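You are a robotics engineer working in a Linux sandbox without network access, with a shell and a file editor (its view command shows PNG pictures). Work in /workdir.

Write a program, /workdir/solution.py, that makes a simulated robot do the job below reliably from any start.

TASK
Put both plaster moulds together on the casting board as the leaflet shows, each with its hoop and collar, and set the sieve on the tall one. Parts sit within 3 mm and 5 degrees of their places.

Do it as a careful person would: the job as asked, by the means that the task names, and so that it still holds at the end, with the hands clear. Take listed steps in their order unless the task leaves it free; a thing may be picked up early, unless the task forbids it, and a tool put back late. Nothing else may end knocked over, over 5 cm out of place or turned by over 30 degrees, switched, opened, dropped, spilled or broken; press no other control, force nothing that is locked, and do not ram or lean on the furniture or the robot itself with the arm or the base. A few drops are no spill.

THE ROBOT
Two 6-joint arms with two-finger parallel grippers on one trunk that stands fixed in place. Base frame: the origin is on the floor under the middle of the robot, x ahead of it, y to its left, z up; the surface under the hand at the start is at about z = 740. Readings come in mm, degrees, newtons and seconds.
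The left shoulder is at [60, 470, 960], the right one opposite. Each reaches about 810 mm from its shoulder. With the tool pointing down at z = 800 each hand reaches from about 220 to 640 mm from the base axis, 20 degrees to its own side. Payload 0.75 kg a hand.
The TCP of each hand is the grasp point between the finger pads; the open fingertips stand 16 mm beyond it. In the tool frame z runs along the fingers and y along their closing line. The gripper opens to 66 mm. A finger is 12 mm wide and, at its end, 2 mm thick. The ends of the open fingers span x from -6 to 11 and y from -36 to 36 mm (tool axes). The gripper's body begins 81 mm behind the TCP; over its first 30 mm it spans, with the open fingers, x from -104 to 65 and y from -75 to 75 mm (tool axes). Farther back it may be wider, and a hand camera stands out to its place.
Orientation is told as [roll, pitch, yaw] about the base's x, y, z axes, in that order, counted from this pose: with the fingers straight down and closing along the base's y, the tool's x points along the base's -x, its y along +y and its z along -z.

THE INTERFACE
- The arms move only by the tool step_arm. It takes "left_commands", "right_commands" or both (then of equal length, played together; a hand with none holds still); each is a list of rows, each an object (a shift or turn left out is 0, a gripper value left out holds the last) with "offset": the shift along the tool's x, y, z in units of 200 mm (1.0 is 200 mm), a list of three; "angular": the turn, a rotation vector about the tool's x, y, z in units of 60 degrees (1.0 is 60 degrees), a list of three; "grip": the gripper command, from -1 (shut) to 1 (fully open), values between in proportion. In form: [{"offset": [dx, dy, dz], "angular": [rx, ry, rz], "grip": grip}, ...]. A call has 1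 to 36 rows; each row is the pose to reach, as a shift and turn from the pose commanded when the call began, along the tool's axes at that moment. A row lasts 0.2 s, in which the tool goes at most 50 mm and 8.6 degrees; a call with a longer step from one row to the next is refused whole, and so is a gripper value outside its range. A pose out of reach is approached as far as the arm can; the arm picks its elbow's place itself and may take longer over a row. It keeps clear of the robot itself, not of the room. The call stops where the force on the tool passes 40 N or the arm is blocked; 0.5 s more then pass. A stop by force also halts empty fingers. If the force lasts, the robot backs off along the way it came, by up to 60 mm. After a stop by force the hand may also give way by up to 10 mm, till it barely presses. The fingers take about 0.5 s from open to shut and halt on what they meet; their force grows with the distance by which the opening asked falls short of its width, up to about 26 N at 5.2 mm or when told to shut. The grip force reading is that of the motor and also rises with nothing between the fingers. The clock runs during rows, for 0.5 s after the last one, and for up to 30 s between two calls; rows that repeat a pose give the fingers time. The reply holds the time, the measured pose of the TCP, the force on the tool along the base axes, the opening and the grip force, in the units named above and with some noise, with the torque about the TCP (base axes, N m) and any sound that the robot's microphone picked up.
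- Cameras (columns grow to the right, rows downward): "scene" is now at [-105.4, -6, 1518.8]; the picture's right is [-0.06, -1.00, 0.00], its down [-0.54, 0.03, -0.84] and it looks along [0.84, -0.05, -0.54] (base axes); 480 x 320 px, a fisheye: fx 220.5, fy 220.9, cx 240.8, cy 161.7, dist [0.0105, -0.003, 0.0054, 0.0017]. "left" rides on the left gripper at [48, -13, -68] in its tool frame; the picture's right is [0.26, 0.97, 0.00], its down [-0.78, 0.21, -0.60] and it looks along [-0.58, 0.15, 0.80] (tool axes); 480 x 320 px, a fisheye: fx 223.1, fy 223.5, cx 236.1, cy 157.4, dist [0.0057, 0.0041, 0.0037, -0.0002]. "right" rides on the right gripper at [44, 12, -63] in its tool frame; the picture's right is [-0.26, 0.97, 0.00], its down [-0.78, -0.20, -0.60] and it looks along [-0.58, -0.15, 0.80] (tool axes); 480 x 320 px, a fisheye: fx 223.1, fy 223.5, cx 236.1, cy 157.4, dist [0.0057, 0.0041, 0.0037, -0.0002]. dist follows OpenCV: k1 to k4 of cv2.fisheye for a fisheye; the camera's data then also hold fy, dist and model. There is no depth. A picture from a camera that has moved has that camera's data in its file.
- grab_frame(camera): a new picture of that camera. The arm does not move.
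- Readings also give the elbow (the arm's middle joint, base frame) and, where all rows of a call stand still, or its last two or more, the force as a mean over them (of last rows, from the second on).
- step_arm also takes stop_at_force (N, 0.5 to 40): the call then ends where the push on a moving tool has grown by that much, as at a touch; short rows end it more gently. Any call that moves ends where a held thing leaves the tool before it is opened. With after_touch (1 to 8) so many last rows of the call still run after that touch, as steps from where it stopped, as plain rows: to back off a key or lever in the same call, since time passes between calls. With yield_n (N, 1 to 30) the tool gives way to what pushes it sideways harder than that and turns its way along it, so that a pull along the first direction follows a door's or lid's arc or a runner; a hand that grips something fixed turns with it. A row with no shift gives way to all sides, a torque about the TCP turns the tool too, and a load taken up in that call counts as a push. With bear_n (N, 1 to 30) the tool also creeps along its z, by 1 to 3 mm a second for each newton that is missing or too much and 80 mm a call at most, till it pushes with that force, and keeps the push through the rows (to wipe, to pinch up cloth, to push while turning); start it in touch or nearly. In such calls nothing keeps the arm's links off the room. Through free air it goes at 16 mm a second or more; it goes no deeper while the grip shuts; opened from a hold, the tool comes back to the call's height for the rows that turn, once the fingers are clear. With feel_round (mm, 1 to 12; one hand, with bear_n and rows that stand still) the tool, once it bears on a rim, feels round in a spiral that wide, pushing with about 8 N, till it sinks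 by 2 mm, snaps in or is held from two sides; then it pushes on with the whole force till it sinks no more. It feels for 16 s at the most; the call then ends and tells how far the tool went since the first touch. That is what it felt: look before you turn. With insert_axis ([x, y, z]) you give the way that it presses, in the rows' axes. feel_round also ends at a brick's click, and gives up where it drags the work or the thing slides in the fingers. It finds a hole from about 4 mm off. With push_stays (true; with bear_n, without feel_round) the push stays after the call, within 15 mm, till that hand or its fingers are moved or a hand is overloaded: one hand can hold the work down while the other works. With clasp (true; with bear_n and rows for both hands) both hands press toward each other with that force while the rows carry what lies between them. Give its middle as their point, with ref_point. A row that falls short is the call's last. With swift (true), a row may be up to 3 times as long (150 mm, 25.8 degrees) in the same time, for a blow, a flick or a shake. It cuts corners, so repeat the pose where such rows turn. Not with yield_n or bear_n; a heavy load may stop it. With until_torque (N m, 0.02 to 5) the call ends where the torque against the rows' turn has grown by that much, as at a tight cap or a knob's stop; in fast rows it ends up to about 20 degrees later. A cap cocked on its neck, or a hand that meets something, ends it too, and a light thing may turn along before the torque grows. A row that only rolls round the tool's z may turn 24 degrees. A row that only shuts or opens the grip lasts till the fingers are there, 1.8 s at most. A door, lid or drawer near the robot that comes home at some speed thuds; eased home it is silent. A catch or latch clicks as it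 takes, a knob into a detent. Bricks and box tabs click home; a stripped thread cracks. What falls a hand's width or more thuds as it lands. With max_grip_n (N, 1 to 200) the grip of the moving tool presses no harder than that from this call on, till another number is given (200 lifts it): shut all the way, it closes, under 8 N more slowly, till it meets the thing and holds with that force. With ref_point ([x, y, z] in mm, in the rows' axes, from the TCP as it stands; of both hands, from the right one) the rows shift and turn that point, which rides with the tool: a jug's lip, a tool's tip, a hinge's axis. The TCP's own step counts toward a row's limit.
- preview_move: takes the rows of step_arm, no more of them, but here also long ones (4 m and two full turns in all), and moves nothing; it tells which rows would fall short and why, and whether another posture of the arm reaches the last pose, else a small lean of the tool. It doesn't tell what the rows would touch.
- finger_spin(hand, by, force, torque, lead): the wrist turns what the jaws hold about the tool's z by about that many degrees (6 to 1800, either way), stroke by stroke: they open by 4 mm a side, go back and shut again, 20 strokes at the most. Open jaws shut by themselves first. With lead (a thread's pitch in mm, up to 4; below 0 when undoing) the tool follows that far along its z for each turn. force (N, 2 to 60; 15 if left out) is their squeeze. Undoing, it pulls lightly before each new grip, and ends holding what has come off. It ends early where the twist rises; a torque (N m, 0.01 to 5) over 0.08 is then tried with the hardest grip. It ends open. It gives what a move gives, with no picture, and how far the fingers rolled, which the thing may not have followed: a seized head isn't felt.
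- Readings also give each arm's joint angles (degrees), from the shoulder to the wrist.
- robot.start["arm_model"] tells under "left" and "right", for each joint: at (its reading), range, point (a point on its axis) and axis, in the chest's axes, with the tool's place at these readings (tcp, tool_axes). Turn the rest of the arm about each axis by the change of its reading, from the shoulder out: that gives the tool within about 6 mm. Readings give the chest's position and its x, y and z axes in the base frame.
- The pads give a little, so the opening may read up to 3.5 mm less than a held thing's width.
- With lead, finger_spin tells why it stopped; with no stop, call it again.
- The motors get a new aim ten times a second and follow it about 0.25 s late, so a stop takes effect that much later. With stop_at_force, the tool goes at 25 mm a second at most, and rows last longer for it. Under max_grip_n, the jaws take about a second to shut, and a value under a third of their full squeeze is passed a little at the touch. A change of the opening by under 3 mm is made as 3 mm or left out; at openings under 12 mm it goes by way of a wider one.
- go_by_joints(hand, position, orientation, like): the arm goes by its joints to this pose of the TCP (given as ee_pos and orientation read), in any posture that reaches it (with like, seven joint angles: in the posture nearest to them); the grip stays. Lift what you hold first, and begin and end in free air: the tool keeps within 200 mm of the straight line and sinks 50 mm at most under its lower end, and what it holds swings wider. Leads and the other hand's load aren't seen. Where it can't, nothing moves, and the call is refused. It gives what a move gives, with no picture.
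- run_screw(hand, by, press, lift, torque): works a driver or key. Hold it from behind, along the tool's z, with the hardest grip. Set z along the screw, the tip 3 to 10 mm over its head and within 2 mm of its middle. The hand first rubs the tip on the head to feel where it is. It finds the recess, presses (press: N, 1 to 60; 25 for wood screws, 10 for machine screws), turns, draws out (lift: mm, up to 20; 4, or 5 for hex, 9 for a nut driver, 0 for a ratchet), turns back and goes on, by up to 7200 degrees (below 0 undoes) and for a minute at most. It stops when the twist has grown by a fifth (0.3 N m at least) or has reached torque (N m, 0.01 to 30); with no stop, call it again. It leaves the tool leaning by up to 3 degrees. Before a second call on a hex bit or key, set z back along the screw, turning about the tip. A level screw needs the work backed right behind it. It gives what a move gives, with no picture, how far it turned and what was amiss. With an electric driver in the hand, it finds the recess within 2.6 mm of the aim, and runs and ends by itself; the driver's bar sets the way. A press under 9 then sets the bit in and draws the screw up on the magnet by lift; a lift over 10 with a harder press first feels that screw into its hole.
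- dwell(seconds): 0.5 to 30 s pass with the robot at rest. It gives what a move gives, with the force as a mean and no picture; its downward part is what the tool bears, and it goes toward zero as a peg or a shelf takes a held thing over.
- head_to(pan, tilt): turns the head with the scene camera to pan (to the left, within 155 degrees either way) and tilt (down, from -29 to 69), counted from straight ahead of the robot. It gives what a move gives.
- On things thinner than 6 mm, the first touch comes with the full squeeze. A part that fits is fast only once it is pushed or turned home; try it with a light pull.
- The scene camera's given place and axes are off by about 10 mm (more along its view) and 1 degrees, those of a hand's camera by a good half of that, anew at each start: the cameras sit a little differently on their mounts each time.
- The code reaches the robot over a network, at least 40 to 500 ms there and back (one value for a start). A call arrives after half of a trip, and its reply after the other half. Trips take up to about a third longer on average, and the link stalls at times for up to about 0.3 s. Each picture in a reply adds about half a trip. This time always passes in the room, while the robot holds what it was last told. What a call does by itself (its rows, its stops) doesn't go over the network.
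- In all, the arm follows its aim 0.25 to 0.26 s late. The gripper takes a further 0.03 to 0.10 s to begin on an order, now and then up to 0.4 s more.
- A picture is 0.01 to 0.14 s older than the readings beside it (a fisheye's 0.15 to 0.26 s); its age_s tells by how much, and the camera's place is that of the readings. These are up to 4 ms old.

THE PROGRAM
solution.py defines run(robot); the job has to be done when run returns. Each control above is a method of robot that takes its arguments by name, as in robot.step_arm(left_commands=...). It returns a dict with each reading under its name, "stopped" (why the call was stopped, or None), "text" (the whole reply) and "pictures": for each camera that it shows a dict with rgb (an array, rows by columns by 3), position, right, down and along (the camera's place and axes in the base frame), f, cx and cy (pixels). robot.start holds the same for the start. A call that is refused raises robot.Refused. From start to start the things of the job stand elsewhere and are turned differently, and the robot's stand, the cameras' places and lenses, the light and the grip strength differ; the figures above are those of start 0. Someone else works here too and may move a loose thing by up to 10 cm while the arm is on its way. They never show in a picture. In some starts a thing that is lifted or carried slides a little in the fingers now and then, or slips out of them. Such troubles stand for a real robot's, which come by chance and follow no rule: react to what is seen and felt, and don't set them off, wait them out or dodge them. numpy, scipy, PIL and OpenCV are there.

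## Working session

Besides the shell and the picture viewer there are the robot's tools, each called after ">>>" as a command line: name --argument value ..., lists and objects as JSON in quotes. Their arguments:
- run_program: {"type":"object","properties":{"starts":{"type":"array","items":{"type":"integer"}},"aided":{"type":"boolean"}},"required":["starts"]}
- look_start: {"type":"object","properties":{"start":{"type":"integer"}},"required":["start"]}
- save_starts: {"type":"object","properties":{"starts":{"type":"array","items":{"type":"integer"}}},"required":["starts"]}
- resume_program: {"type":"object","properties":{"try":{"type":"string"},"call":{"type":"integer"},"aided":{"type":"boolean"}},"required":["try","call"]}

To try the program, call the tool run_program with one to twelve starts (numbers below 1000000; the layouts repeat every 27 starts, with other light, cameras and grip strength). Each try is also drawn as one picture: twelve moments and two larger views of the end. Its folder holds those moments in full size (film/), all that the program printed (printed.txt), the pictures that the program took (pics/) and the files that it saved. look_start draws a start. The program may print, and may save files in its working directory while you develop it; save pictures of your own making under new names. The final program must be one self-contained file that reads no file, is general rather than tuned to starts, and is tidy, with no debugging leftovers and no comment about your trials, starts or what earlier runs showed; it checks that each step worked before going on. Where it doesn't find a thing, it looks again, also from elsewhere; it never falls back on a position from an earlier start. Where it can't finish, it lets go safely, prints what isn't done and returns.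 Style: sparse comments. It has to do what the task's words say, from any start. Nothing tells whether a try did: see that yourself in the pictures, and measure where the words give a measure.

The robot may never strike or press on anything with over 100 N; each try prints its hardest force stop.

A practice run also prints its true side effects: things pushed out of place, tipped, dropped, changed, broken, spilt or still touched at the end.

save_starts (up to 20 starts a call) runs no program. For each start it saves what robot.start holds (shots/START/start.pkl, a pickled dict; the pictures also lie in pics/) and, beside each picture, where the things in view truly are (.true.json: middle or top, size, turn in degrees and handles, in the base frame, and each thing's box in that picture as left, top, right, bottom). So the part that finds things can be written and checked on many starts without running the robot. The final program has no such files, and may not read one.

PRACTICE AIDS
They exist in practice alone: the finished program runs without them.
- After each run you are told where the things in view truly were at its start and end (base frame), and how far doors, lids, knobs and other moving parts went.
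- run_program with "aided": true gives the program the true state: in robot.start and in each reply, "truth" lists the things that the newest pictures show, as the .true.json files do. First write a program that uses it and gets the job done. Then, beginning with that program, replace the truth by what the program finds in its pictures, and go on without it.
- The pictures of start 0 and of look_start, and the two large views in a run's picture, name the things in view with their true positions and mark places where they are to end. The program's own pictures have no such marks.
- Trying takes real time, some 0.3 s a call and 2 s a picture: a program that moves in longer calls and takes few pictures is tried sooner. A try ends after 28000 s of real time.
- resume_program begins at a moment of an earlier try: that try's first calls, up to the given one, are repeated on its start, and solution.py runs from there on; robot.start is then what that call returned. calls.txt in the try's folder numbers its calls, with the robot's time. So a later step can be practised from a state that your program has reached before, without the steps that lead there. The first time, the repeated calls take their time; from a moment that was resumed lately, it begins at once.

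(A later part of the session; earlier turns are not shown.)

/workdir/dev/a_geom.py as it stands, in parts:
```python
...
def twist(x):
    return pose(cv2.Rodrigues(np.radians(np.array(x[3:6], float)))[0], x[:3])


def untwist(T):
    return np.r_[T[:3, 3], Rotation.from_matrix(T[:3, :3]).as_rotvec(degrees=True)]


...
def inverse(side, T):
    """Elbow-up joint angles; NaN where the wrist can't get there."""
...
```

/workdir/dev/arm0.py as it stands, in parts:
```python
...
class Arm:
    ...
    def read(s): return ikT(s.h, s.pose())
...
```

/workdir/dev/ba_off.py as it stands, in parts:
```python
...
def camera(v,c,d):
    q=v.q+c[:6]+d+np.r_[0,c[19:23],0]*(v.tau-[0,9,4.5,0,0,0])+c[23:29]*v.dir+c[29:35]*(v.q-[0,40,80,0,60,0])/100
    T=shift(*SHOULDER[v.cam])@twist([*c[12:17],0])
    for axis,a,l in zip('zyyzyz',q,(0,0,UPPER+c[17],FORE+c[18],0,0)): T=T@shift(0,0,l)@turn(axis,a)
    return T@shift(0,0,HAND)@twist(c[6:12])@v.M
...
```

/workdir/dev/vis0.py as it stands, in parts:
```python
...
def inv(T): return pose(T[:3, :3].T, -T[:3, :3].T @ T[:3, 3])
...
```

```bash
cd /workdir/dev; cat ba_off.py; cat vis0.py
```

```text
from parts_par import *
import pickle, sys
np.set_printoptions(suppress=True,linewidth=220,precision=2)
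from vis0 import View as V0, finger_mask, edge_maps, tile
NAMES='off0 off1 off2 off3 off4 off5 mx my mz mrx mry mrz bx by bz brx bry L1 L2 sag1 sag2 sag3 sag4 pl0 pl1 pl2 pl3 pl4 pl5 g0 g1 g2 g3 g4 g5'.split()
SIG=np.array([1.5,1.5,2,4,4,4, 6,6,6,.7,.7,.7, 2,2,2,.2,.2,1,1, .1,.1,1,1, .4,.2,.2,.4,.4,.4, .5,.5,.5,.5,.5,.5])
def grav(h,q):
    F=joint_frames(h,q); T=F[-1]@shift(0,0,HAND); ax=[F[i][:3,2 if i in (0,3,5) else 1] for i in range(6)]
    M=[(apply(F[1],[0,0,150.]),1.,2),(apply(F[2],[0,0,170.]),1.,3),(apply(F[4],[0,0,20.]),.4,5),(apply(T,[10,0,-110.]),.8,6)]
    return np.array([sum(np.cross(p-F[i][:3,3],[0,0,-9.81e-3*m])@ax[i] for p,m,n in M if i<n) for i in range(6)])
def camera(v,c,d):
    q=v.q+c[:6]+d+np.r_[0,c[19:23],0]*(v.tau-[0,9,4.5,0,0,0])+c[23:29]*v.dir+c[29:35]*(v.q-[0,40,80,0,60,0])/100
    T=shift(*SHOULDER[v.cam])@twist([*c[12:17],0])
    for axis,a,l in zip('zyyzyz',q,(0,0,UPPER+c[17],FORE+c[18],0,0)): T=T@shift(0,0,l)@turn(axis,a)
    return T@shift(0,0,HAND)@twist(c[6:12])@v.M
def find_edges(view, uv, n, reach):
    s = np.arange(-reach-1, reach+1.01, .5); t = np.c_[-n[:, 1], n[:, 0]]; prof = 0
    for k in (-1, 0, 1):
        q = (uv[:, None] + s[None, :, None]*n[:, None] + k*t[:, None]).astype(np.float32)
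        prof = prof + cv2.remap(view.img, q[..., 0], q[..., 1], cv2.INTER_CUBIC, borderMode=cv2.BORDER_REPLICATE)/3
    dp=prof[:, 2:] - prof[:, :-2]; g = np.linalg.norm(dp, axis=-1); s = s[1:-1]
    peak = (g[:, 1:-1] >= g[:, :-2]) & (g[:, 1:-1] > g[:, 2:])
    score = np.sqrt(g[:, 1:-1])*peak*np.exp(-.5*(s[1:-1]/(.6*reach))**2)
    i = score.argmax(1)+1; r = np.arange(len(uv)); a, b, c = g[r, i-1], g[r, i], g[r, i+1]
    off = s[i] + .5*np.clip(.5*(a-c)/np.minimum(a-2*b+c, -1e-6), -1, 1)
    return off, b*(score.max(1) > 0), np.tanh(dp[r,i].sum(1)/60)
def shown(v,C,things,j):
    k,W=things[j]; S=SHAPES[k]; T=inv(C)@W; eye=inv(T)[:3,3]
    P,D,ok=S.edges(eye); idx=np.flatnonzero(ok)
    X=apply(T,P[idx]); uv=(v.project(X)-v.c)*(1+v.lens[0]/100)+v.c+v.lens[1:3]
    m=(uv>4).all(1)&(uv<[475,315]).all(1)&(np.linalg.norm(uv-v.c,axis=1)<232)
    q=np.clip(np.round(uv).astype(int),0,[479,319]); m&=~v.mask[q[:,1],q[:,0]]
    idx,X,uv=idx[m],X[m],uv[m]
    for k2,W2 in things:
        if len(idx)<5: break
        A=inv(W2)@W; mid=apply(inv(C)@W2,SHAPES[k2].middle)
        if (np.linalg.norm(np.cross(unit(X),mid),axis=1)>SHAPES[k2].radius).all(): continue
        m=~SHAPES[k2].hides(apply(A,P[idx]),apply(A,eye)); idx,X,uv=idx[m],X[m],uv[m]
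    t=v.project(X+.2*D[idx]@T[:3,:3].T)-v.project(X)
    return idx,X,uv,unit(np.c_[t[:,1],-t[:,0]]),np.linalg.norm(t,axis=1)*5*S.pitch,eye,T
def recentre(v,things,cal,radius=40,maxd=420):
    C=camera(v,cal,v.d); M=edge_maps(v,v.mask,1.5); R=[shown(v,C,things,j) for j in range(len(things)) if np.linalg.norm(things[j][1][:3,3]-C[:3,3])<maxd]
    X=np.vstack([r[1] for r in R]); n=np.vstack([r[3] for r in R]); st=1+len(X)//500; X,n=X[::st],n[::st]
    b=np.round(np.arctan2(n[:,1],n[:,0])*12/np.pi).astype(int)%12; best=(-1,)
    for ro in (-6,-3,0,3,6):
      for dz in (-12,0,12):
        A=shift(0,0,dz)@turn('z',ro); q=np.clip(np.round(v.project(apply(A,X))).astype(int),radius-80,[559-radius,399-radius])+80
        S=np.zeros((2*radius+1,)*2,np.float32)
        for (x,y),o in zip(q,b): S+=M[o,y-radius:y+radius+1,x-radius:x+radius+1]
        j,i=np.unravel_index(S.argmax(),S.shape)
        if S.max()>best[0]:
            mid=apply(A,np.median(unit(X),0)*200); e=v.rays(v.project(mid)+[i-radius,j-radius]); best=(S.max(),pose(Rotation.from_rotvec(np.cross(unit(mid),e)).as_matrix())@A)
    Cn=C@inv(best[1]); v.d=v.d+inverse(v.cam,Cn@inv(v.M)@inv(twist(cal[6:12])))-inverse(v.cam,C@inv(v.M)@inv(twist(cal[6:12])))
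def load(runs):
    views=[]; things=None
    for run in runs:
        D=pickle.load(open(f'../runs/{run}/log.pkl','rb'))
        if things is None:
            TT={tuple(t['centre']):t for t in D['start']['truth'] if t['name'] in KIND}
            things=[[KIND[t['name']],true_pose(t)] for t in TT.values()]
        prev={}
        for i,l in enumerate(D['log']):
            h=l['cam']
            if h=='scene' or (run.startswith('005') and 30<=i<50): continue
            v=V0(l['reply']['pictures'][h]); v.cam=h; v.name=f'{run[:3]}.{i}'; v.mask=finger_mask(v); v.d=np.zeros(6); v.lens=np.zeros(4); v.tag=l['tag']
            v.M=inv(read_pose(l['last'],h))@v.T; views.append(v)
    for h in SIDES:
        M=twist(np.mean([untwist(v.M) for v in views if v.cam==h],0)); p=None
        for v in views:
            if v.cam==h:
                v.M=M; v.q=inverse(h,v.T@inv(M)); v.tau=grav(h,v.q); v.dir=np.zeros(6) if p is None else np.clip((v.q-p)/1.,-1,1); p=v.q
    return views,things
def step(scenes,reach,free={},sig=SIG,sd=.15,maxd=420,verbose=False,tsig=(.4,.4,.02,.02,.02,.4),dmg=1):
    """scenes: dicts with views, things, T0, cal, lens"""
    names=[(k,n) for k in free for n in free[k]]; NS=len(names); NC=len(SIG)
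    Sd={}
    for k,n in names:
        for e in (.02,-.02,.005):
            s=BUILD[k]({**PAR[k],n:PAR[k][n]+e})
            if len(s.points)==len(SHAPES[k].points) and len(s.rims)==len(SHAPES[k].rims): Sd[k,n]=(s,e); break
    o=NS
    for sc in scenes:
        sc['o']={h:o+i*(NC+4) for i,h in enumerate(SIDES)}; o+=2*(NC+4); sc['ot']=o; o+=6*len(sc['things'])
    H=np.zeros((o,o)); g=np.zeros(o); back=[]; stats={}
    for sc in scenes:
        things=sc['things']
        for v in sc['views']:
            c=sc['cal'][v.cam]; v.lens=sc['lens'][v.cam]; C=camera(v,c,v.d); Ci=inv(C); A=adjoint(C)
            def dcam(c2,d2):
                D=Ci@camera(v,c2,d2); return A@np.r_[D[:3,3],np.degrees([D[2,1],D[0,2],D[1,0]])]/1e-3
            Jc=np.stack([dcam(c+1e-3*e,v.d) for e in np.eye(NC)],1)
            Hv=np.zeros((o+6,o+6)); gv=np.zeros(o+6); v.res=[]
            for j,(k,W) in enumerate(things):
                if np.linalg.norm(W[:3,3]-C[:3,3])>maxd: continue
                idx,X,uv,n,sp,eye,T=shown(v,C,things,j)
                if len(idx)<12: continue
                off,gr,pol=find_edges(v,uv,n,reach); r=-off-v.lens[3]*-pol
                w=np.clip((gr-6)/40,0,1)/(1+(r/(reach*.3))**2)**1.5*np.minimum(sp/3,1)*2/max(1,reach/2)**2
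                u0=v.project(X); G=np.stack([((v.project(X+.01*e)-u0)*n).sum(1)/.01 for e in np.eye(3)],1)
                Gw=G@C[:3,:3].T; Xw=apply(C,X); row=np.c_[Gw,np.cross(Xw,Gw)]
                P0=SHAPES[k].edges(eye)[0][idx]; sh=[i for i,(a,b) in enumerate(names) if a==k and (a,b) in Sd]
                Js=[((Sd[names[i]][0].edges(eye)[0][idx]-P0)@T[:3,:3].T*G).sum(1)/Sd[names[i]][1] for i in sh]
                J=np.c_[np.array(Js).reshape(-1,len(idx)).T,-row@Jc,((uv-v.c)*n).sum(1)/100,n,pol,row@adjoint(W),-row@Jc[:,:6]]
                ix=np.r_[sh,sc['o'][v.cam]+np.arange(NC+4),sc['ot']+6*j+np.arange(6),o+np.arange(6)].astype(int)
                Hv[np.ix_(ix,ix)]+=J.T@(J*w[:,None]); gv[ix]+=J.T@(w*r)
                if (gr>25).any(): stats.setdefault(k,[]).append(np.median(abs(r[gr>25]))); v.res.append(np.median(abs(r[gr>25])))
            s2=sd**2*(1+dmg*np.sum((v.d/sd)**2)/12)
            Hv[o:,o:]+=np.eye(6)/s2; gv[o:]+=v.d/s2
            K=np.linalg.inv(Hv[o:,o:]); B=Hv[:o,o:]
            H+=Hv[:o,:o]-B@K@B.T; g+=gv[:o]-B@K@gv[o:]; back.append((v,K,B.copy(),gv[o:].copy()))
        for h in SIDES:
            ix=sc['o'][h]+np.arange(NC+4); s=np.r_[sig,1,2,2,.3]; H[ix,ix]+=1/s**2; g[ix]+=np.r_[sc['cal'][h],sc['lens'][h]]/s**2
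        for j,(k,W) in enumerate(things):
            ix=sc['ot']+6*j+np.arange(6); s=np.array(tsig if k!='board' else (20,20,.02,.02,.02,5),float)
            if k in('vcollar','ecollar','sieve'): s[5]=.01
            H[ix,ix]+=1/s**2; g[ix]+=untwist(inv(sc['T0'][j])@W)/s**2
    H[range(NS),range(NS)]+=1/.7**2
    Cov=np.linalg.inv(H); x=-Cov@g; SD=np.sqrt(np.diag(Cov))
    for (k,n),d in zip(names,x): PAR[k][n]+=float(d)
    for k in free: SHAPES[k]=BUILD[k](PAR[k])
    for v,K,B,gd in back: v.d=v.d-K@(gd+B.T@x)
    for sc in scenes:
        for h in SIDES:
            a=sc['o'][h]; sc['cal'][h]+=x[a:a+NC]; sc['lens'][h]+=x[a+NC:a+NC+4]
            if verbose:
                print(h,' '.join(f'{n}={c:.2f}({s:.2f})' for n,c,s in zip(NAMES+['f','cx','cy','bias'],np.r_[sc['cal'][h],sc['lens'][h]],SD[a:]) if s>2e-3))
                print('   d mad',1.48*np.median(abs(np.array([v.d for v in sc['views'] if v.cam==h])),0))
        for j,t in enumerate(sc['things']): t[1]=t[1]@twist(x[sc['ot']+6*j:][:6])
    if verbose:
        for k in free: print(k,' '.join(f'{n}={PAR[k][n]:.2f}'+(f'({SD[i]:.2f})' if SD[i]>.12 else '') for i,(a,n) in enumerate(names) if a==k))
    print('reach',reach,{k:round(float(np.median(s)),2) for k,s in stats.items()})
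def draw(v,sc,crop=(0,0,480,320),s=2):
    im=cv2.resize(v.rgb,None,fx=s,fy=s,interpolation=cv2.INTER_CUBIC); C=camera(v,sc['cal'][v.cam],v.d); v.lens=sc['lens'][v.cam]
    for j in range(len(sc['things'])):
        for u in (shown(v,C,sc['things'],j)[2]+.5)*s-.5: cv2.circle(im,(int(round(u[0]*8)),int(round(u[1]*8))),7,(0,255,0),-1,cv2.LINE_AA,3)
    im=np.ascontiguousarray(im[crop[1]*s:crop[3]*s,crop[0]*s:crop[2]*s][::-1,::-1]); cv2.putText(im,v.name,(3,14),0,.5,(255,255,0)); return im
def scene(runs,bpose):
    views,things=load(runs); things.append(['board',bpose])
    return dict(views=views,things=things,T0=[t[1].copy() for t in things],cal={h:np.zeros(len(SIG)) for h in SIDES},lens={h:np.zeros(4) for h in SIDES})
def init(sc):
    for rep in range(2):
        for v in sc['views']: v.d=np.zeros(6); recentre(v,sc['things'],sc['cal'][v.cam],40 if rep==0 else 15)
        s=SIG.copy(); s[12:]=1e-3
        for r in (6,5,4,3): step([sc],r,sig=s,sd=.7,dmg=3)
if __name__=='__main__':
    sc=scene(['005_start0','007_start0'],planar(477,51,740,0)); t=time.time(); init(sc); print(time.time()-t)
    for v in sc['views']: v.__dict__.pop('_maps1.5',None)
    pickle.dump(sc,open('../tmp/sc0.pkl','wb'))
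    step([sc],3,verbose=True)
    tile([draw(v,sc,(0,0,480,240),2) for v in sc['views'][::20]],2,'../tmp/a.png')
import numpy as np, cv2
from scipy.spatial.transform import Rotation as Rot

def unit(v): return v / np.maximum(np.linalg.norm(v, axis=-1, keepdims=True), 1e-9)
def pose(R=np.eye(3), p=(0, 0, 0)):
    T = np.eye(4); T[:3, :3] = R; T[:3, 3] = p; return T
def inv(T): return pose(T[:3, :3].T, -T[:3, :3].T @ T[:3, 3])
def apply(T, P): return P @ T[:3, :3].T + T[:3, 3]
def twist(x): return pose(Rot.from_rotvec(x[3:6], degrees=True).as_matrix(), x[:3])
def untwist(T): return np.r_[T[:3, 3], Rot.from_matrix(T[:3, :3]).as_rotvec(degrees=True)]
def planar(x, y, z, yaw): return twist(np.array([x, y, z, 0, 0, yaw], float))

class View:
    def __init__(s, pic):
        s.rgb = pic['rgb']; s.img = s.rgb.astype(np.float32)
        s.T = pose(np.array([pic['right'], pic['down'], pic['along']]).T, pic['position'])
        s.T[:3, :3] = Rot.from_matrix(s.T[:3, :3]).as_matrix()
        s.f = np.array([pic['f'], pic['fy']]); s.c = np.array([pic['cx'], pic['cy']]); s.k = np.array(pic['dist'])
    def project(s, X):
        rho = np.maximum(np.hypot(X[..., 0], X[..., 1]), 1e-9)
        th = np.arctan2(rho, X[..., 2]); t2 = th*th
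        td = th*(1 + t2*(s.k[0] + t2*(s.k[1] + t2*(s.k[2] + t2*s.k[3]))))
        return X[..., :2]*(td/rho)[..., None]*s.f + s.c
    def rays(s, uv):
        m = (np.asarray(uv, float) - s.c)/s.f
        td = np.maximum(np.linalg.norm(m, axis=-1), 1e-9); th = td.copy()
        for _ in range(5):
            t2 = th*th; th = td/(1 + t2*(s.k[0] + t2*(s.k[1] + t2*(s.k[2] + t2*s.k[3]))))
        return np.concatenate([m*(np.sin(th)/td)[..., None], np.cos(th)[..., None]], -1)

class Shape:
    """profile: closed (r,z,flag) polygon; flag 0: no crease there"""
    def __init__(s, profile=None, span=180, gap=0, boxes=(), holes=None, lines=(), n=36, m=8):
        s.span, s.gap, s.boxes, s.m = span, gap, [np.array(b, float) for b in boxes], m
        s.prof = None if profile is None else np.array([(list(p)+[1])[:3] for p in profile], float)
        s.holes = holes
        P, T, I = [], [], []
        def line(a, b, k):
            t = (np.arange(k)+.5)[:, None]/k; a, b = np.array(a, float), np.array(b, float)
            P.append(a + t*(b-a)); T.append(np.tile(unit(b-a), (k, 1))); I.append(np.full(k, len(I)))
        if s.prof is not None:
            for r, z, f in s.prof:
                if f:
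                    h = np.radians(span) - np.arcsin(gap/r)
                    a = h*((np.arange(n)+.5)*2/n - 1)
                    P.append(np.c_[r*np.cos(a), r*np.sin(a), np.full(n, z)]); T.append(np.c_[-np.sin(a), np.cos(a), 0*a]); I.append(np.full(n, len(I)))
            if span < 180:
                for sg in (-1, 1):
                    a = sg*(np.radians(span) - np.arcsin(gap/s.prof[:, 0]))
                    Q = np.c_[s.prof[:, 0]*np.cos(a), s.prof[:, 0]*np.sin(a), s.prof[:, 1]]
                    for i in range(len(Q)): line(Q[i-1], Q[i], m)
        for b in s.boxes:
            lo, hi = b[:3], b[3:]
            for ax in range(3):
                for i in (0, 1):
                    for j in (0, 1):
                        a = lo.copy(); o = [k for k in range(3) if k != ax]
                        a[o[0]] = (lo, hi)[i][o[0]]; a[o[1]] = (lo, hi)[j][o[1]]
                        e = a.copy(); e[ax] = hi[ax]
                        line(a, e, 2*m if ax < 2 else m//2)
        for a, b in lines: line(a, b, m)
        s.P, s.T, s.I = np.vstack(P), np.vstack(T), np.concatenate(I)
        s.lut = None
    def edges(s, C):
        P, T, I = [s.P], [s.T], [s.I]; valid = [np.ones(len(s.P), bool)]
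        if s.prof is not None:
            A, B = np.roll(s.prof[:, :2], 1, 0), s.prof[:, :2]
            d = B - A; nr, nz = d[:, 1], -d[:, 0]
            rho, phi = np.hypot(C[0], C[1]), np.arctan2(C[1], C[0])
            c = (nr*A[:, 0] - nz*(C[2] - A[:, 1]))/(nr*rho + 1e-9)
            t = (np.arange(s.m)+.5)/s.m
            rz = A[:, None] + t[None, :, None]*d[:, None]
            for sg in (-1, 1):
                a = (phi + sg*np.arccos(np.clip(c, -1, 1)) + np.pi) % (2*np.pi) - np.pi
                ok = (abs(c) < 1) & (nr > 0) & (abs(a) <= np.radians(s.span))
                if s.holes is not None: ok &= A[:, 0] < s.holes[0]*.7
                ca, sa = np.cos(a)[:, None], np.sin(a)[:, None]
                P.append(np.stack([rz[..., 0]*ca, rz[..., 0]*sa, rz[..., 1]], -1).reshape(-1, 3))
                T.append(np.repeat(unit(np.c_[d[:, :1]*ca, d[:, :1]*sa, d[:, 1:]]), s.m, 0))
                valid.append(np.repeat(ok, s.m)); I.append(np.repeat(1000+np.arange(len(A)), s.m))
        return np.vstack(P), np.vstack(T), np.concatenate(valid), np.concatenate(I)
    def inside(s, X, e=0.35):
        out = np.zeros(X.shape[:-1], bool)
        r = np.hypot(X[..., 0], X[..., 1])
        for b in s.boxes:
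            out |= ((X > b[:3]+e) & (X < b[3:]-e)).all(-1)
        if s.holes is not None: out &= r > s.holes[0]
        if s.prof is not None:
            if s.lut is None:
                L = np.zeros((480, 400), np.uint8)
                pr = s.prof[:, :2].copy(); pr[pr[:, 0] < .01, 0] = -2
                cv2.fillPoly(L, [np.round((pr+[0, 2])*4*16).astype(np.int32)], 1, shift=4)
                s.lut = cv2.erode(L, np.ones((5, 5), np.uint8)) > 0
            i = np.clip(np.round((X[..., 2]+2)*4), 0, 479).astype(int); j = np.clip(np.round(r*4), 0, 399).astype(int)
            m = s.lut[i, j]
            if s.span < 180:
                a = np.radians(s.span)
                m &= X[..., 0]*np.sin(a) - abs(X[..., 1])*np.cos(a) > s.gap + e
            out |= m
        return out

STEPS = np.r_[np.arange(1, 12, 1.), np.arange(12, 130, 2.)]
def visible(shape, P, C):
    X = P[:, None] + unit(C - P)[:, None]*STEPS[None, :, None]
    return ~(shape.inside(X) & (STEPS[None] < np.linalg.norm(C-P, axis=1)[:, None])).any(1)

def find_edges(view, uv, n, reach):
    s = np.arange(-reach-1, reach+1.01, .5)
    t = np.c_[-n[:, 1], n[:, 0]]
    prof = 0
    for k in (-1, 0, 1):
        q = (uv[:, None] + s[None, :, None]*n[:, None] + k*t[:, None]).astype(np.float32)
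        prof = prof + cv2.remap(view.img, q[..., 0], q[..., 1], cv2.INTER_CUBIC, borderMode=cv2.BORDER_REPLICATE)/3
    g = np.linalg.norm(prof[:, 2:] - prof[:, :-2], axis=-1); s = s[1:-1]
    peak = (g[:, 1:-1] >= g[:, :-2]) & (g[:, 1:-1] > g[:, 2:])
    score = np.sqrt(g[:, 1:-1])*peak*np.exp(-.5*(s[1:-1]/(.6*reach))**2)
    i = score.argmax(1)+1; r = np.arange(len(uv))
    a, b, c = g[r, i-1], g[r, i], g[r, i+1]
    off = s[i] + .5*np.clip(.5*(a-c)/np.minimum(a-2*b+c, -1e-6), -1, 1)
    return off, b*(score.max(1) > 0)

def finger_mask(view):
    v = cv2.GaussianBlur(view.img.max(2), (0, 0), 1)
    m = (v < 42).astype(np.uint8)
    m = cv2.morphologyEx(m, cv2.MORPH_OPEN, np.ones((7, 7), np.uint8))
    return cv2.dilate(m, np.ones((7, 7), np.uint8)) > 0

def match(view, shape, T, reach, mask=None):
    C = inv(T)[:3, 3]
    P, D, ok, I = shape.edges(C)
    idx = np.flatnonzero(ok)
    idx = idx[visible(shape, P[idx], C)]
    X = apply(T, P[idx]); uv = view.project(X)
    t = view.project(X + .2*D[idx] @ T[:3, :3].T) - uv
    n = unit(np.c_[t[:, 1], -t[:, 0]])
    k = (uv > 4).all(1) & (uv < [475, 315]).all(1) & (np.linalg.norm(uv-view.c, axis=1) < 236)
    if mask is not None:
        q = np.clip(np.round(uv).astype(int), 0, [479, 319]); k &= ~mask[q[:, 1], q[:, 0]]
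    idx, uv, n = idx[k], uv[k], n[k]
    if len(idx) == 0: return idx, uv, n, np.zeros(0), np.zeros(0), I[idx]
    off, g = find_edges(view, uv, n, reach)
    return idx, uv + off[:, None]*n, n, off, g, I[idx]

def fit(view, shape, T, reaches=(12, 8, 6, 4, 3, 2, 2), mask=None, prior=(30, 30, 30, 6, 6, 6), gmin=12, centre=None):
    T0 = T.copy()
    for reach in reaches:
        idx, q, n, off, g, I = match(view, shape, T, reach, mask)
        if len(idx) < 10: break
        P = shape.edges(inv(T)[:3, 3])[0][idx]
        w0 = np.clip((g-gmin)/50, 0, 1)
        for it in range(3):
            res = lambda M: ((view.project(apply(M, P)) - q)*n).sum(1)
            r = res(T)
            J = np.stack([(res(T @ twist(.01*e)) - r)/.01 for e in np.eye(6)], 1)
            w = w0/(1 + (r/(reach*.3))**2)
            W = np.diag(1/np.array(prior, float)**2)
            x = -np.linalg.solve(J.T @ (J*w[:, None]) + W, J.T @ (w*r) + W @ untwist(inv(T0) @ T))
            T = T @ twist(x)
    return T

def draw(view, items, crop=None, sc=3, dots=True):
    im = cv2.resize(view.rgb, None, fx=sc, fy=sc, interpolation=cv2.INTER_CUBIC)
    for shape, T in items:
        C = inv(T)[:3, 3]; P, D, ok, I = shape.edges(C); P = P[ok]; P = P[visible(shape, P, C)]
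        for u in (view.project(apply(T, P))+.5)*sc-.5:
            cv2.circle(im, (int(round(u[0]*8)), int(round(u[1]*8))), 8, (255, 0, 0), -1, cv2.LINE_AA, 3)
    if crop: im = im[crop[1]*sc:crop[3]*sc, crop[0]*sc:crop[2]*sc]
    return np.ascontiguousarray(im[::-1, ::-1])
def tile(ims, cols, out):
    h = max(i.shape[0] for i in ims); w = max(i.shape[1] for i in ims)
    W = np.zeros((h*((len(ims)+cols-1)//cols), w*cols, 3), np.uint8)
    for k, i in enumerate(ims): W[h*(k//cols):h*(k//cols)+i.shape[0], w*(k % cols):w*(k % cols)+i.shape[1]] = i
    cv2.imwrite(out, W[..., ::-1])

def edge_maps(view, mask=None, sig=1.0):
    key = '_maps%g' % sig
    if not hasattr(view, key):
        im = cv2.GaussianBlur(view.img, (0, 0), sig)
        gx, gy = cv2.Sobel(im, -1, 1, 0)/8, cv2.Sobel(im, -1, 0, 1)/8
        a, b, c = (gx*gx).sum(2), (gx*gy).sum(2), (gy*gy).sum(2)
        ang = .5*np.arctan2(2*b, a-c); mag = np.sqrt(a+c); mag = mag/(mag+25/sig)
        if mask is not None: mag[mask] = .1
        M = np.stack([mag*np.cos(ang-k*np.pi/12)**8 for k in range(12)]).astype(np.float32)
        setattr(view, key, np.pad(M, ((0, 0), (80, 80), (80, 80)), constant_values=.03))
    return getattr(view, key)

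def coarse(view, shape, T, radius=30, mask=None, scales=(.93, 1, 1.07), rolls=(-5, 0, 5), sig=1.3):
    M = edge_maps(view, mask, sig); C = inv(T)[:3, 3]
    P, D, ok, I = shape.edges(C); P, D = P[ok], D[ok]; k = visible(shape, P, C); P, D = P[k], D[k]
    P, D = P[::1+len(P)//200], D[::1+len(P)//200]
    mid = apply(T, P).mean(0); best = (-1, T)
    for sc in scales:
        for ro in rolls:
            A = pose(p=mid*sc) @ twist(np.r_[0, 0, 0, unit(mid)*ro]) @ pose(p=-mid) @ T
            X = apply(A, P); uv = view.project(X); t = view.project(X + .2*D @ A[:3, :3].T) - uv
            b = np.round(np.arctan2(-t[:, 0], t[:, 1])*12/np.pi).astype(int) % 12
            q = np.clip(np.round(uv).astype(int), radius-80, [559-radius, 399-radius]) + 80
            S = np.zeros((2*radius+1,)*2, np.float32)
            for (x, y), o in zip(q, b): S += M[o, y-radius:y+radius+1, x-radius:x+radius+1]
            j, i = np.unravel_index(S.argmax(), S.shape); val = S.max()/len(P)
            if val > best[0]:
                u0 = view.project(mid); a, e = unit(mid), view.rays(u0 + [i-radius, j-radius])
                best = (val, pose(Rot.from_rotvec(np.cross(a, e)).as_matrix()) @ A)
    return best[1], best[0]
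```

```bash
cd /workdir/dev; cat arm0.py ex4.py base0.py; ls ../runs/007_start0 ../runs/007_start0/pics | head -80; ls ../start0/pics ../pics
```

```text
LIM = np.array([[-170, 170], [-88, 80], [5, 160], [-150, 150], [10, 122], [-170, 170]])
def reachable(h, T):
    q = ikT(h, T)
    return (q > LIM[:, 0]).all() and (q < LIM[:, 1]).all() and np.linalg.norm(fk(h, q)[:3, 3] - T[:3, 3]) < .01
class Arm:
    def __init__(s, robot, h, log):
        s.r, s.h, s.last, s.log = robot, h, robot.start, log
        s.sync(s.read() + [0, -3, 0, 0, 0, 0])
    def pose(s): return pose(ori2R(s.last[s.h+'_orientation']), s.last[s.h+'_ee_pos'])
    def read(s): return ikT(s.h, s.pose())
    def sync(s, q):
        T = fk(s.h, q); s.last = s.r.go_by_joints(hand=s.h, position=T[:3, 3].tolist(), orientation=R2ori(T[:3, :3]).tolist()); s.q = np.array(q, float)
    def play(s, qs, grip=None, step=40, **kw):
        path = []; a = s.q
        for b in qs:
            n = 1
            while True:
                Ts = [fk(s.h, a+(b-a)*i/n) for i in range(n+1)]
                d = np.array([untwist(inv(A) @ B) for A, B in zip(Ts, Ts[1:])])
                k = max(np.linalg.norm(d[:, :3], axis=1).max()/step, np.linalg.norm(d[:, 3:], axis=1).max()/8, abs(b-a).max()/n/10)
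                if k <= 1: break
                n = int(np.ceil(n*k))
            path += [a+(b-a)*(i+1)/n for i in range(n)]; a = b
        while path:
            T0 = inv(fk(s.h, s.q)); rows = []
            for q in path[:36]:
                d = untwist(T0 @ fk(s.h, q))
                if np.linalg.norm(d[3:]) > 165: break
                rows.append(dict(offset=list(d[:3]/200), angular=list(d[3:]/60)))
                if grip is not None: rows[-1]['grip'] = grip/33-1
            s.last = s.r.step_arm(**{s.h+'_commands': rows}, **kw)
            s.q = path[len(rows)-1]; path = path[len(rows):]
            if s.last['stopped'] or 'out of reach' in s.last['text']: raise RuntimeError(s.last['text'])
    def line(s, T, **kw):
        A = fk(s.h, s.q); d = untwist(inv(A) @ T); n = int(np.linalg.norm(d[:3])/25)+1
        s.play([ikT(s.h, A @ twist(d*(i+1)/n)) for i in range(n)]+[ikT(s.h, T)], **kw)
    def goto(s, T, z=930):
        A = fk(s.h, s.q)
        up = lambda T: pose(p=(0, 0, max(0, z-T[2, 3]))) @ T
        if A[2, 3] < z: s.line(up(A))
        s.play([ikT(s.h, up(T))]); s.line(T)
    def snap(s, tag):
        r = s.r.grab_frame(camera=s.h)
        s.log.append(dict(tag=tag, cam=s.h, reply=r, last=s.last, q=s.q))
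def run(robot):
    log=[]; A={h:Arm(robot,h,log) for h in ('left','right')}
    park={h:np.array([sg*10,-15,115,0,80,0.]) for h,sg in (('left',1),('right',-1))}
    for h in A: A[h].play([park[h]])
    robot.head_to(pan=0,tilt=50); robot.dwell(seconds=.5)
    log.append(dict(tag='board',cam='scene',reply=robot.grab_frame(camera='scene')))
    T = {}
    for t in robot.start['truth']:
        if 'mould' in t['name'] or 'hoop' in t['name'] or 'sieve' in t['name']:
            T.setdefault(tuple(t['centre']), t)
    T = list(T.values()); foot=[t for t in T if t['name']=='vase mould foot'][0]['centre']
    bx=np.median([t['centre'][0] for t in T])+40
    for h in A:
        a=A[h]
        tg=[('board 0',np.array([bx,y,755.])) for y in ((130,40) if h=='left' else (0,80))]+[(t['name']+' %d'%i,np.array(t['centre'],float)) for i,t in enumerate(T) if ('hoop' in t['name'] or 'collar' in t['name']) and (t['centre'][1]>0)==(h=='left')]
        for tag,c in tg:
            az0 = np.degrees(np.arctan2(*(c - SH[h])[[1, 0]]))
            for daz, tilt, spin in ((0, -12, 0), (0, 10, 0), (0, 15, 90), (0, 15, -90), (0, 25, 150), (0, 35, 0), (50, 35, 0), (-50, 35, 0)):
                R = toolR(az0+daz, tilt, spin)
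                for D in (50, 70, 85, 100, 120,140):
                    p = c - R @ np.array([0, 0, D+(60 if tag[0]=='b' and tag[1]=='o' else 0)])
                    near = max([u['centre'][2]+u['size'][2]/2 for u in T if np.linalg.norm(np.array(u['centre'][:2])-p[:2]) < 130]+[760])
                    if p[2] > near + 35 and p[0]<660 and reachable(h, pose(R,p)) and reachable(h, pose(R,[p[0], p[1], max(p[2], 910)])): break
                else:
                    continue
                a.goto(pose(R,p),910); a.snap(tag)
        a.goto(fk(h,park[h]),910)
    pickle.dump(dict(start=robot.start,log=log),open('log.pkl','wb'))
import pickle, time
import numpy as np
from scipy.spatial.transform import Rotation as Rot

R0 = np.diag([-1.0, 1.0, -1.0])
def ori2R(o):
    return Rot.from_euler('xyz', o, degrees=True).as_matrix() @ R0
def R2ori(R):
    return Rot.from_matrix(R @ R0).as_euler('xyz', degrees=True)

class Rig:
    def __init__(s, robot):
        s.r = robot; s.last = robot.start; s.log = []
        s.cmd = {h: (np.array(s.last[h+'_ee_pos'], float), ori2R(s.last[h+'_orientation'])) for h in ('left', 'right')}
    def pose(s, h):
        return np.array(s.last[h+'_ee_pos'], float), ori2R(s.last[h+'_orientation'])
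    def move(s, h, p, R, grip=None, step=40, astep=8, hold=0, **kw):
        p = np.array(p, float)
        while True:
            p0, Rc = s.cmd[h]
            d = Rc.T @ (p - p0); w = Rot.from_matrix(Rc.T @ R).as_rotvec(degrees=True)
            n = int(max(1, np.ceil(np.linalg.norm(d)/step), np.ceil(np.linalg.norm(w)/astep)))
            m = min(n, 36 - hold)
            rows = [dict(offset=list(d*(i+1)/n/200), angular=list(w*(i+1)/n/60)) for i in range(m)]
            rows += [dict(rows[-1]) for _ in range(hold)]
            if grip is not None:
                for r in rows: r['grip'] = grip
            s.last = s.r.step_arm(**{h+'_commands': rows}, **kw)
            s.cmd[h] = (p0 + Rc @ d*m/n, Rc @ Rot.from_rotvec(w*m/n, degrees=True).as_matrix())
            if s.last['stopped']:
                print('STOP', s.last['text'])
                s.cmd[h] = s.pose(h)
                return s.last
            if m == n: break
        return s.last
    def snap(s, cam, tag=''):
        r = s.r.grab_frame(camera=cam)
        s.log.append(dict(tag=tag, cam=cam, reply={k: v for k, v in r.items()}, last={k: v for k, v in s.last.items() if k != 'pictures'}, cmd=dict(s.cmd)))
        return r
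    def save(s, name='log.pkl'):
        pickle.dump(dict(start=s.r.start, log=s.log), open(name, 'wb'))

def Rz(a): return Rot.from_euler('z', a, degrees=True).as_matrix()
def Ry(a): return Rot.from_euler('y', a, degrees=True).as_matrix()
def Rx(a): return Rot.from_euler('x', a, degrees=True).as_matrix()
SH = {'left': np.array([60., 470, 960]), 'right': np.array([60., -470, 960])}
def ik(h, p, R):
    w = p - R[:, 2]*199.7 - SH[h]
    d = np.linalg.norm(w); L1, L2 = 305.8, 300.
    if d > L1+L2-4: return None
    az = np.degrees(np.arctan2(w[1], w[0]))
    el = np.degrees(np.arctan2(w[2], np.hypot(w[0], w[1])))
    q2 = 90 - el - np.degrees(np.arccos((L1*L1+d*d-L2*L2)/(2*L1*d)))
    q3 = 180 - np.degrees(np.arccos((L1*L1+L2*L2-d*d)/(2*L1*L2)))
    M = (Rz(az) @ Ry(q2+q3)).T @ R
    a, b, c = Rot.from_matrix(M).as_euler('ZYZ', degrees=True)
    return np.array([az, q2, q3, a, b, c])
def ok(h, p, R):
    q = ik(h, p, R)
    return q is not None and -90 < q[1] < 79 and q[4] < 122 and q[4] > 12 and abs(q[3]) < 150 and abs(q[5]) < 165

def toolR(az, tilt, spin=0):
    # tool leaning outward along azimuth az by tilt, turned about its own axis
    return Rz(az) @ Ry(-tilt) @ Rz(spin) @ R0
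../runs/007_start0:
calls.txt
film
film.png
log.pkl
pics
printed.txt
solution.py

../runs/007_start0/pics:
000_left.json
000_left.png
000_right.json
000_right.png
000_scene.json
000_scene.png
008_scene.json
008_scene.png
011_left.json
011_left.png
016_left.json
016_left.png
021_left.json
021_left.png
028_left.json
028_left.png
034_left.json
034_left.png
039_left.json
039_left.png
044_left.json
044_left.png
049_left.json
049_left.png
054_left.json
054_left.png
059_left.json
059_left.png
065_left.json
065_left.png
071_left.json
071_left.png
077_left.json
077_left.png
081_left.json
081_left.png
087_left.json
087_left.png
092_left.json
092_left.png
096_left.json
096_left.png
103_left.json
103_left.png
109_left.json
109_left.png
114_left.json
114_left.png
119_left.json
119_left.png
123_left.json
123_left.png
128_left.json
128_left.png
133_left.json
133_left.png
137_left.json
137_left.png
143_left.json
143_left.png
149_left.json
149_left.png
153_left.json
153_left.png
160_right.json
160_right.png
165_right.json
165_right.png
170_right.json
170_right.png
../pics:

../start0/pics:
000_left.json
000_left.png
000_right.json
000_right.png
000_scene.json
000_scene.png
```

View /workdir/start0/pics/000_scene.png

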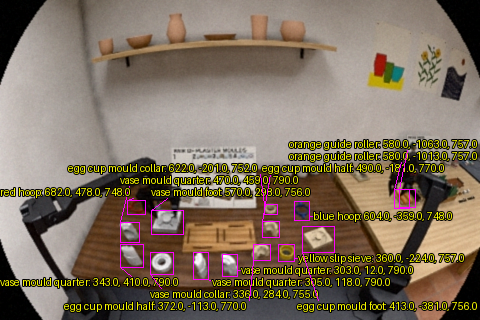

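```bash
cd /workdir/dev; python3 - <<'E'
s=open('ba_off.py').read()
s=s.replace("    Cn=C@inv(best[1]); v.d=v.d+inverse(v.cam,Cn@inv(v.M)@inv(twist(cal[6:12])))-inverse(v.cam,C@inv(v.M)@inv(twist(cal[6:12])))",
"""    Cn=C@inv(best[1]); J=np.stack([untwist(inv(C)@camera(v,cal,v.d+.01*e))/.01 for e in np.eye(6)],1); W=np.array([1,1,1,4,4,4.])
    J=J*W[:,None]; v.d=v.d+np.linalg.solve(J.T@J+.3*np.eye(6),J.T@(W*untwist(inv(C)@Cn)))""")
open('ba_off.py','w').write(s)
E
time python3 ba_off.py
```

```text
reach 6 {'vfoot': 1.22, 'rhoop': 1.07, 'board': 1.49, 'quarter': 1.9, 'vcollar': 1.47, 'sieve': 1.52, 'half': 1.76, 'efoot': 2.14, 'bhoop': 1.58, 'ecollar': 1.61}
reach 5 {'vfoot': 0.91, 'rhoop': 0.87, 'board': 1.15, 'quarter': 1.42, 'vcollar': 1.13, 'sieve': 1.26, 'half': 1.42, 'efoot': 1.58, 'bhoop': 1.36, 'ecollar': 1.45}
reach 4 {'vfoot': 0.63, 'rhoop': 0.77, 'board': 0.96, 'quarter': 1.07, 'vcollar': 0.98, 'sieve': 0.99, 'half': 1.14, 'efoot': 1.33, 'bhoop': 1.05, 'ecollar': 1.19}
reach 3 {'vfoot': 0.45, 'rhoop': 0.66, 'board': 0.8, 'quarter': 0.81, 'vcollar': 0.83, 'sieve': 0.86, 'half': 0.96, 'efoot': 1.04, 'bhoop': 0.89, 'ecollar': 1.02}
reach 6 {'vfoot': 1.01, 'rhoop': 0.91, 'board': 1.16, 'quarter': 1.37, 'vcollar': 1.18, 'sieve': 1.54, 'half': 1.26, 'efoot': 1.89, 'bhoop': 1.55, 'ecollar': 1.49}
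reach 5 {'vfoot': 0.58, 'rhoop': 0.63, 'board': 1.02, 'quarter': 0.84, 'vcollar': 0.95, 'sieve': 1.36, 'half': 1.01, 'efoot': 1.41, 'bhoop': 1.19, 'ecollar': 1.17}
reach 4 {'vfoot': 0.42, 'rhoop': 0.53, 'board': 0.86, 'quarter': 0.53, 'vcollar': 0.77, 'sieve': 1.1, 'half': 0.81, 'efoot': 1.13, 'bhoop': 0.92, 'ecollar': 0.92}
reach 3 {'vfoot': 0.3, 'rhoop': 0.4, 'board': 0.74, 'quarter': 0.41, 'vcollar': 0.62, 'sieve': 0.93, 'half': 0.65, 'efoot': 0.87, 'bhoop': 0.59, 'ecollar': 0.69}
41.91421031951904
left off0=0.74(0.08) off1=-0.59(0.13) off2=0.50(0.15) off3=-2.24(0.10) off4=-2.25(0.11) off5=4.38(0.69) mx=-7.41(0.29) my=4.31(0.27) mz=6.32(0.57) mrx=0.30(0.06) mry=-0.17(0.06) mrz=0.13(0.69) bx=-5.59(0.61) by=1.05(0.47) bz=-1.54(1.03) brx=0.07(0.08) bry=0.15(0.08) L1=-0.17(0.69) L2=0.01(0.62) sag1=0.01(0.04) sag2=-0.02(0.08) sag3=-0.11(0.56) sag4=-0.19(0.35) pl0=0.00(0.05) pl1=-0.00(0.05) pl2=0.02(0.05) pl3=0.04(0.09) pl4=-0.01(0.06) pl5=0.05(0.08) g0=0.30(0.19) g1=0.03(0.45) g2=-0.07(0.27) g3=-0.16(0.40) g4=-0.04(0.37) g5=-0.07(0.11) f=0.12(0.04) cx=-0.46(0.23) cy=-0.06(0.16) bias=0.03(0.01)
   d mad [0.1  0.11 0.19 0.14 0.24 0.19]
right off0=-1.06(0.11) off1=-1.59(0.18) off2=1.51(0.15) off3=3.42(0.12) off4=-2.10(0.11) off5=3.15(0.69) mx=15.15(0.29) my=2.70(0.31) mz=-18.24(0.62) mrx=0.06(0.07) mry=0.21(0.06) mrz=0.10(0.69) bx=-1.67(0.76) by=-0.80(0.64) bz=-2.11(1.12) brx=-0.15(0.09) bry=0.39(0.11) L1=-0.64(0.74) L2=0.54(0.67) sag1=0.02(0.04) sag2=0.03(0.08) sag3=-0.17(0.52) sag4=-0.23(0.33) pl0=-0.08(0.05) pl1=-0.04(0.04) pl2=-0.07(0.06) pl3=-0.07(0.08) pl4=-0.05(0.06) pl5=-0.18(0.08) g0=0.47(0.27) g1=0.04(0.46) g2=-0.11(0.31) g3=0.13(0.38) g4=0.36(0.33) g5=0.16(0.10) f=-0.11(0.05) cx=1.37(0.29) cy=-0.72(0.18) bias=-0.10(0.01)
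   d mad [0.18 0.17 0.21 0.34 0.24 0.3 ]
reach 3 {'vfoot': 0.27, 'rhoop': 0.33, 'board': 0.68, 'quarter': 0.36, 'vcollar': 0.52, 'sieve': 0.84, 'half': 0.63, 'efoot': 0.74, 'bhoop': 0.46, 'ecollar': 0.61}
real	0m46.227s
user	1m5.539s
sys	0m2.400s
```

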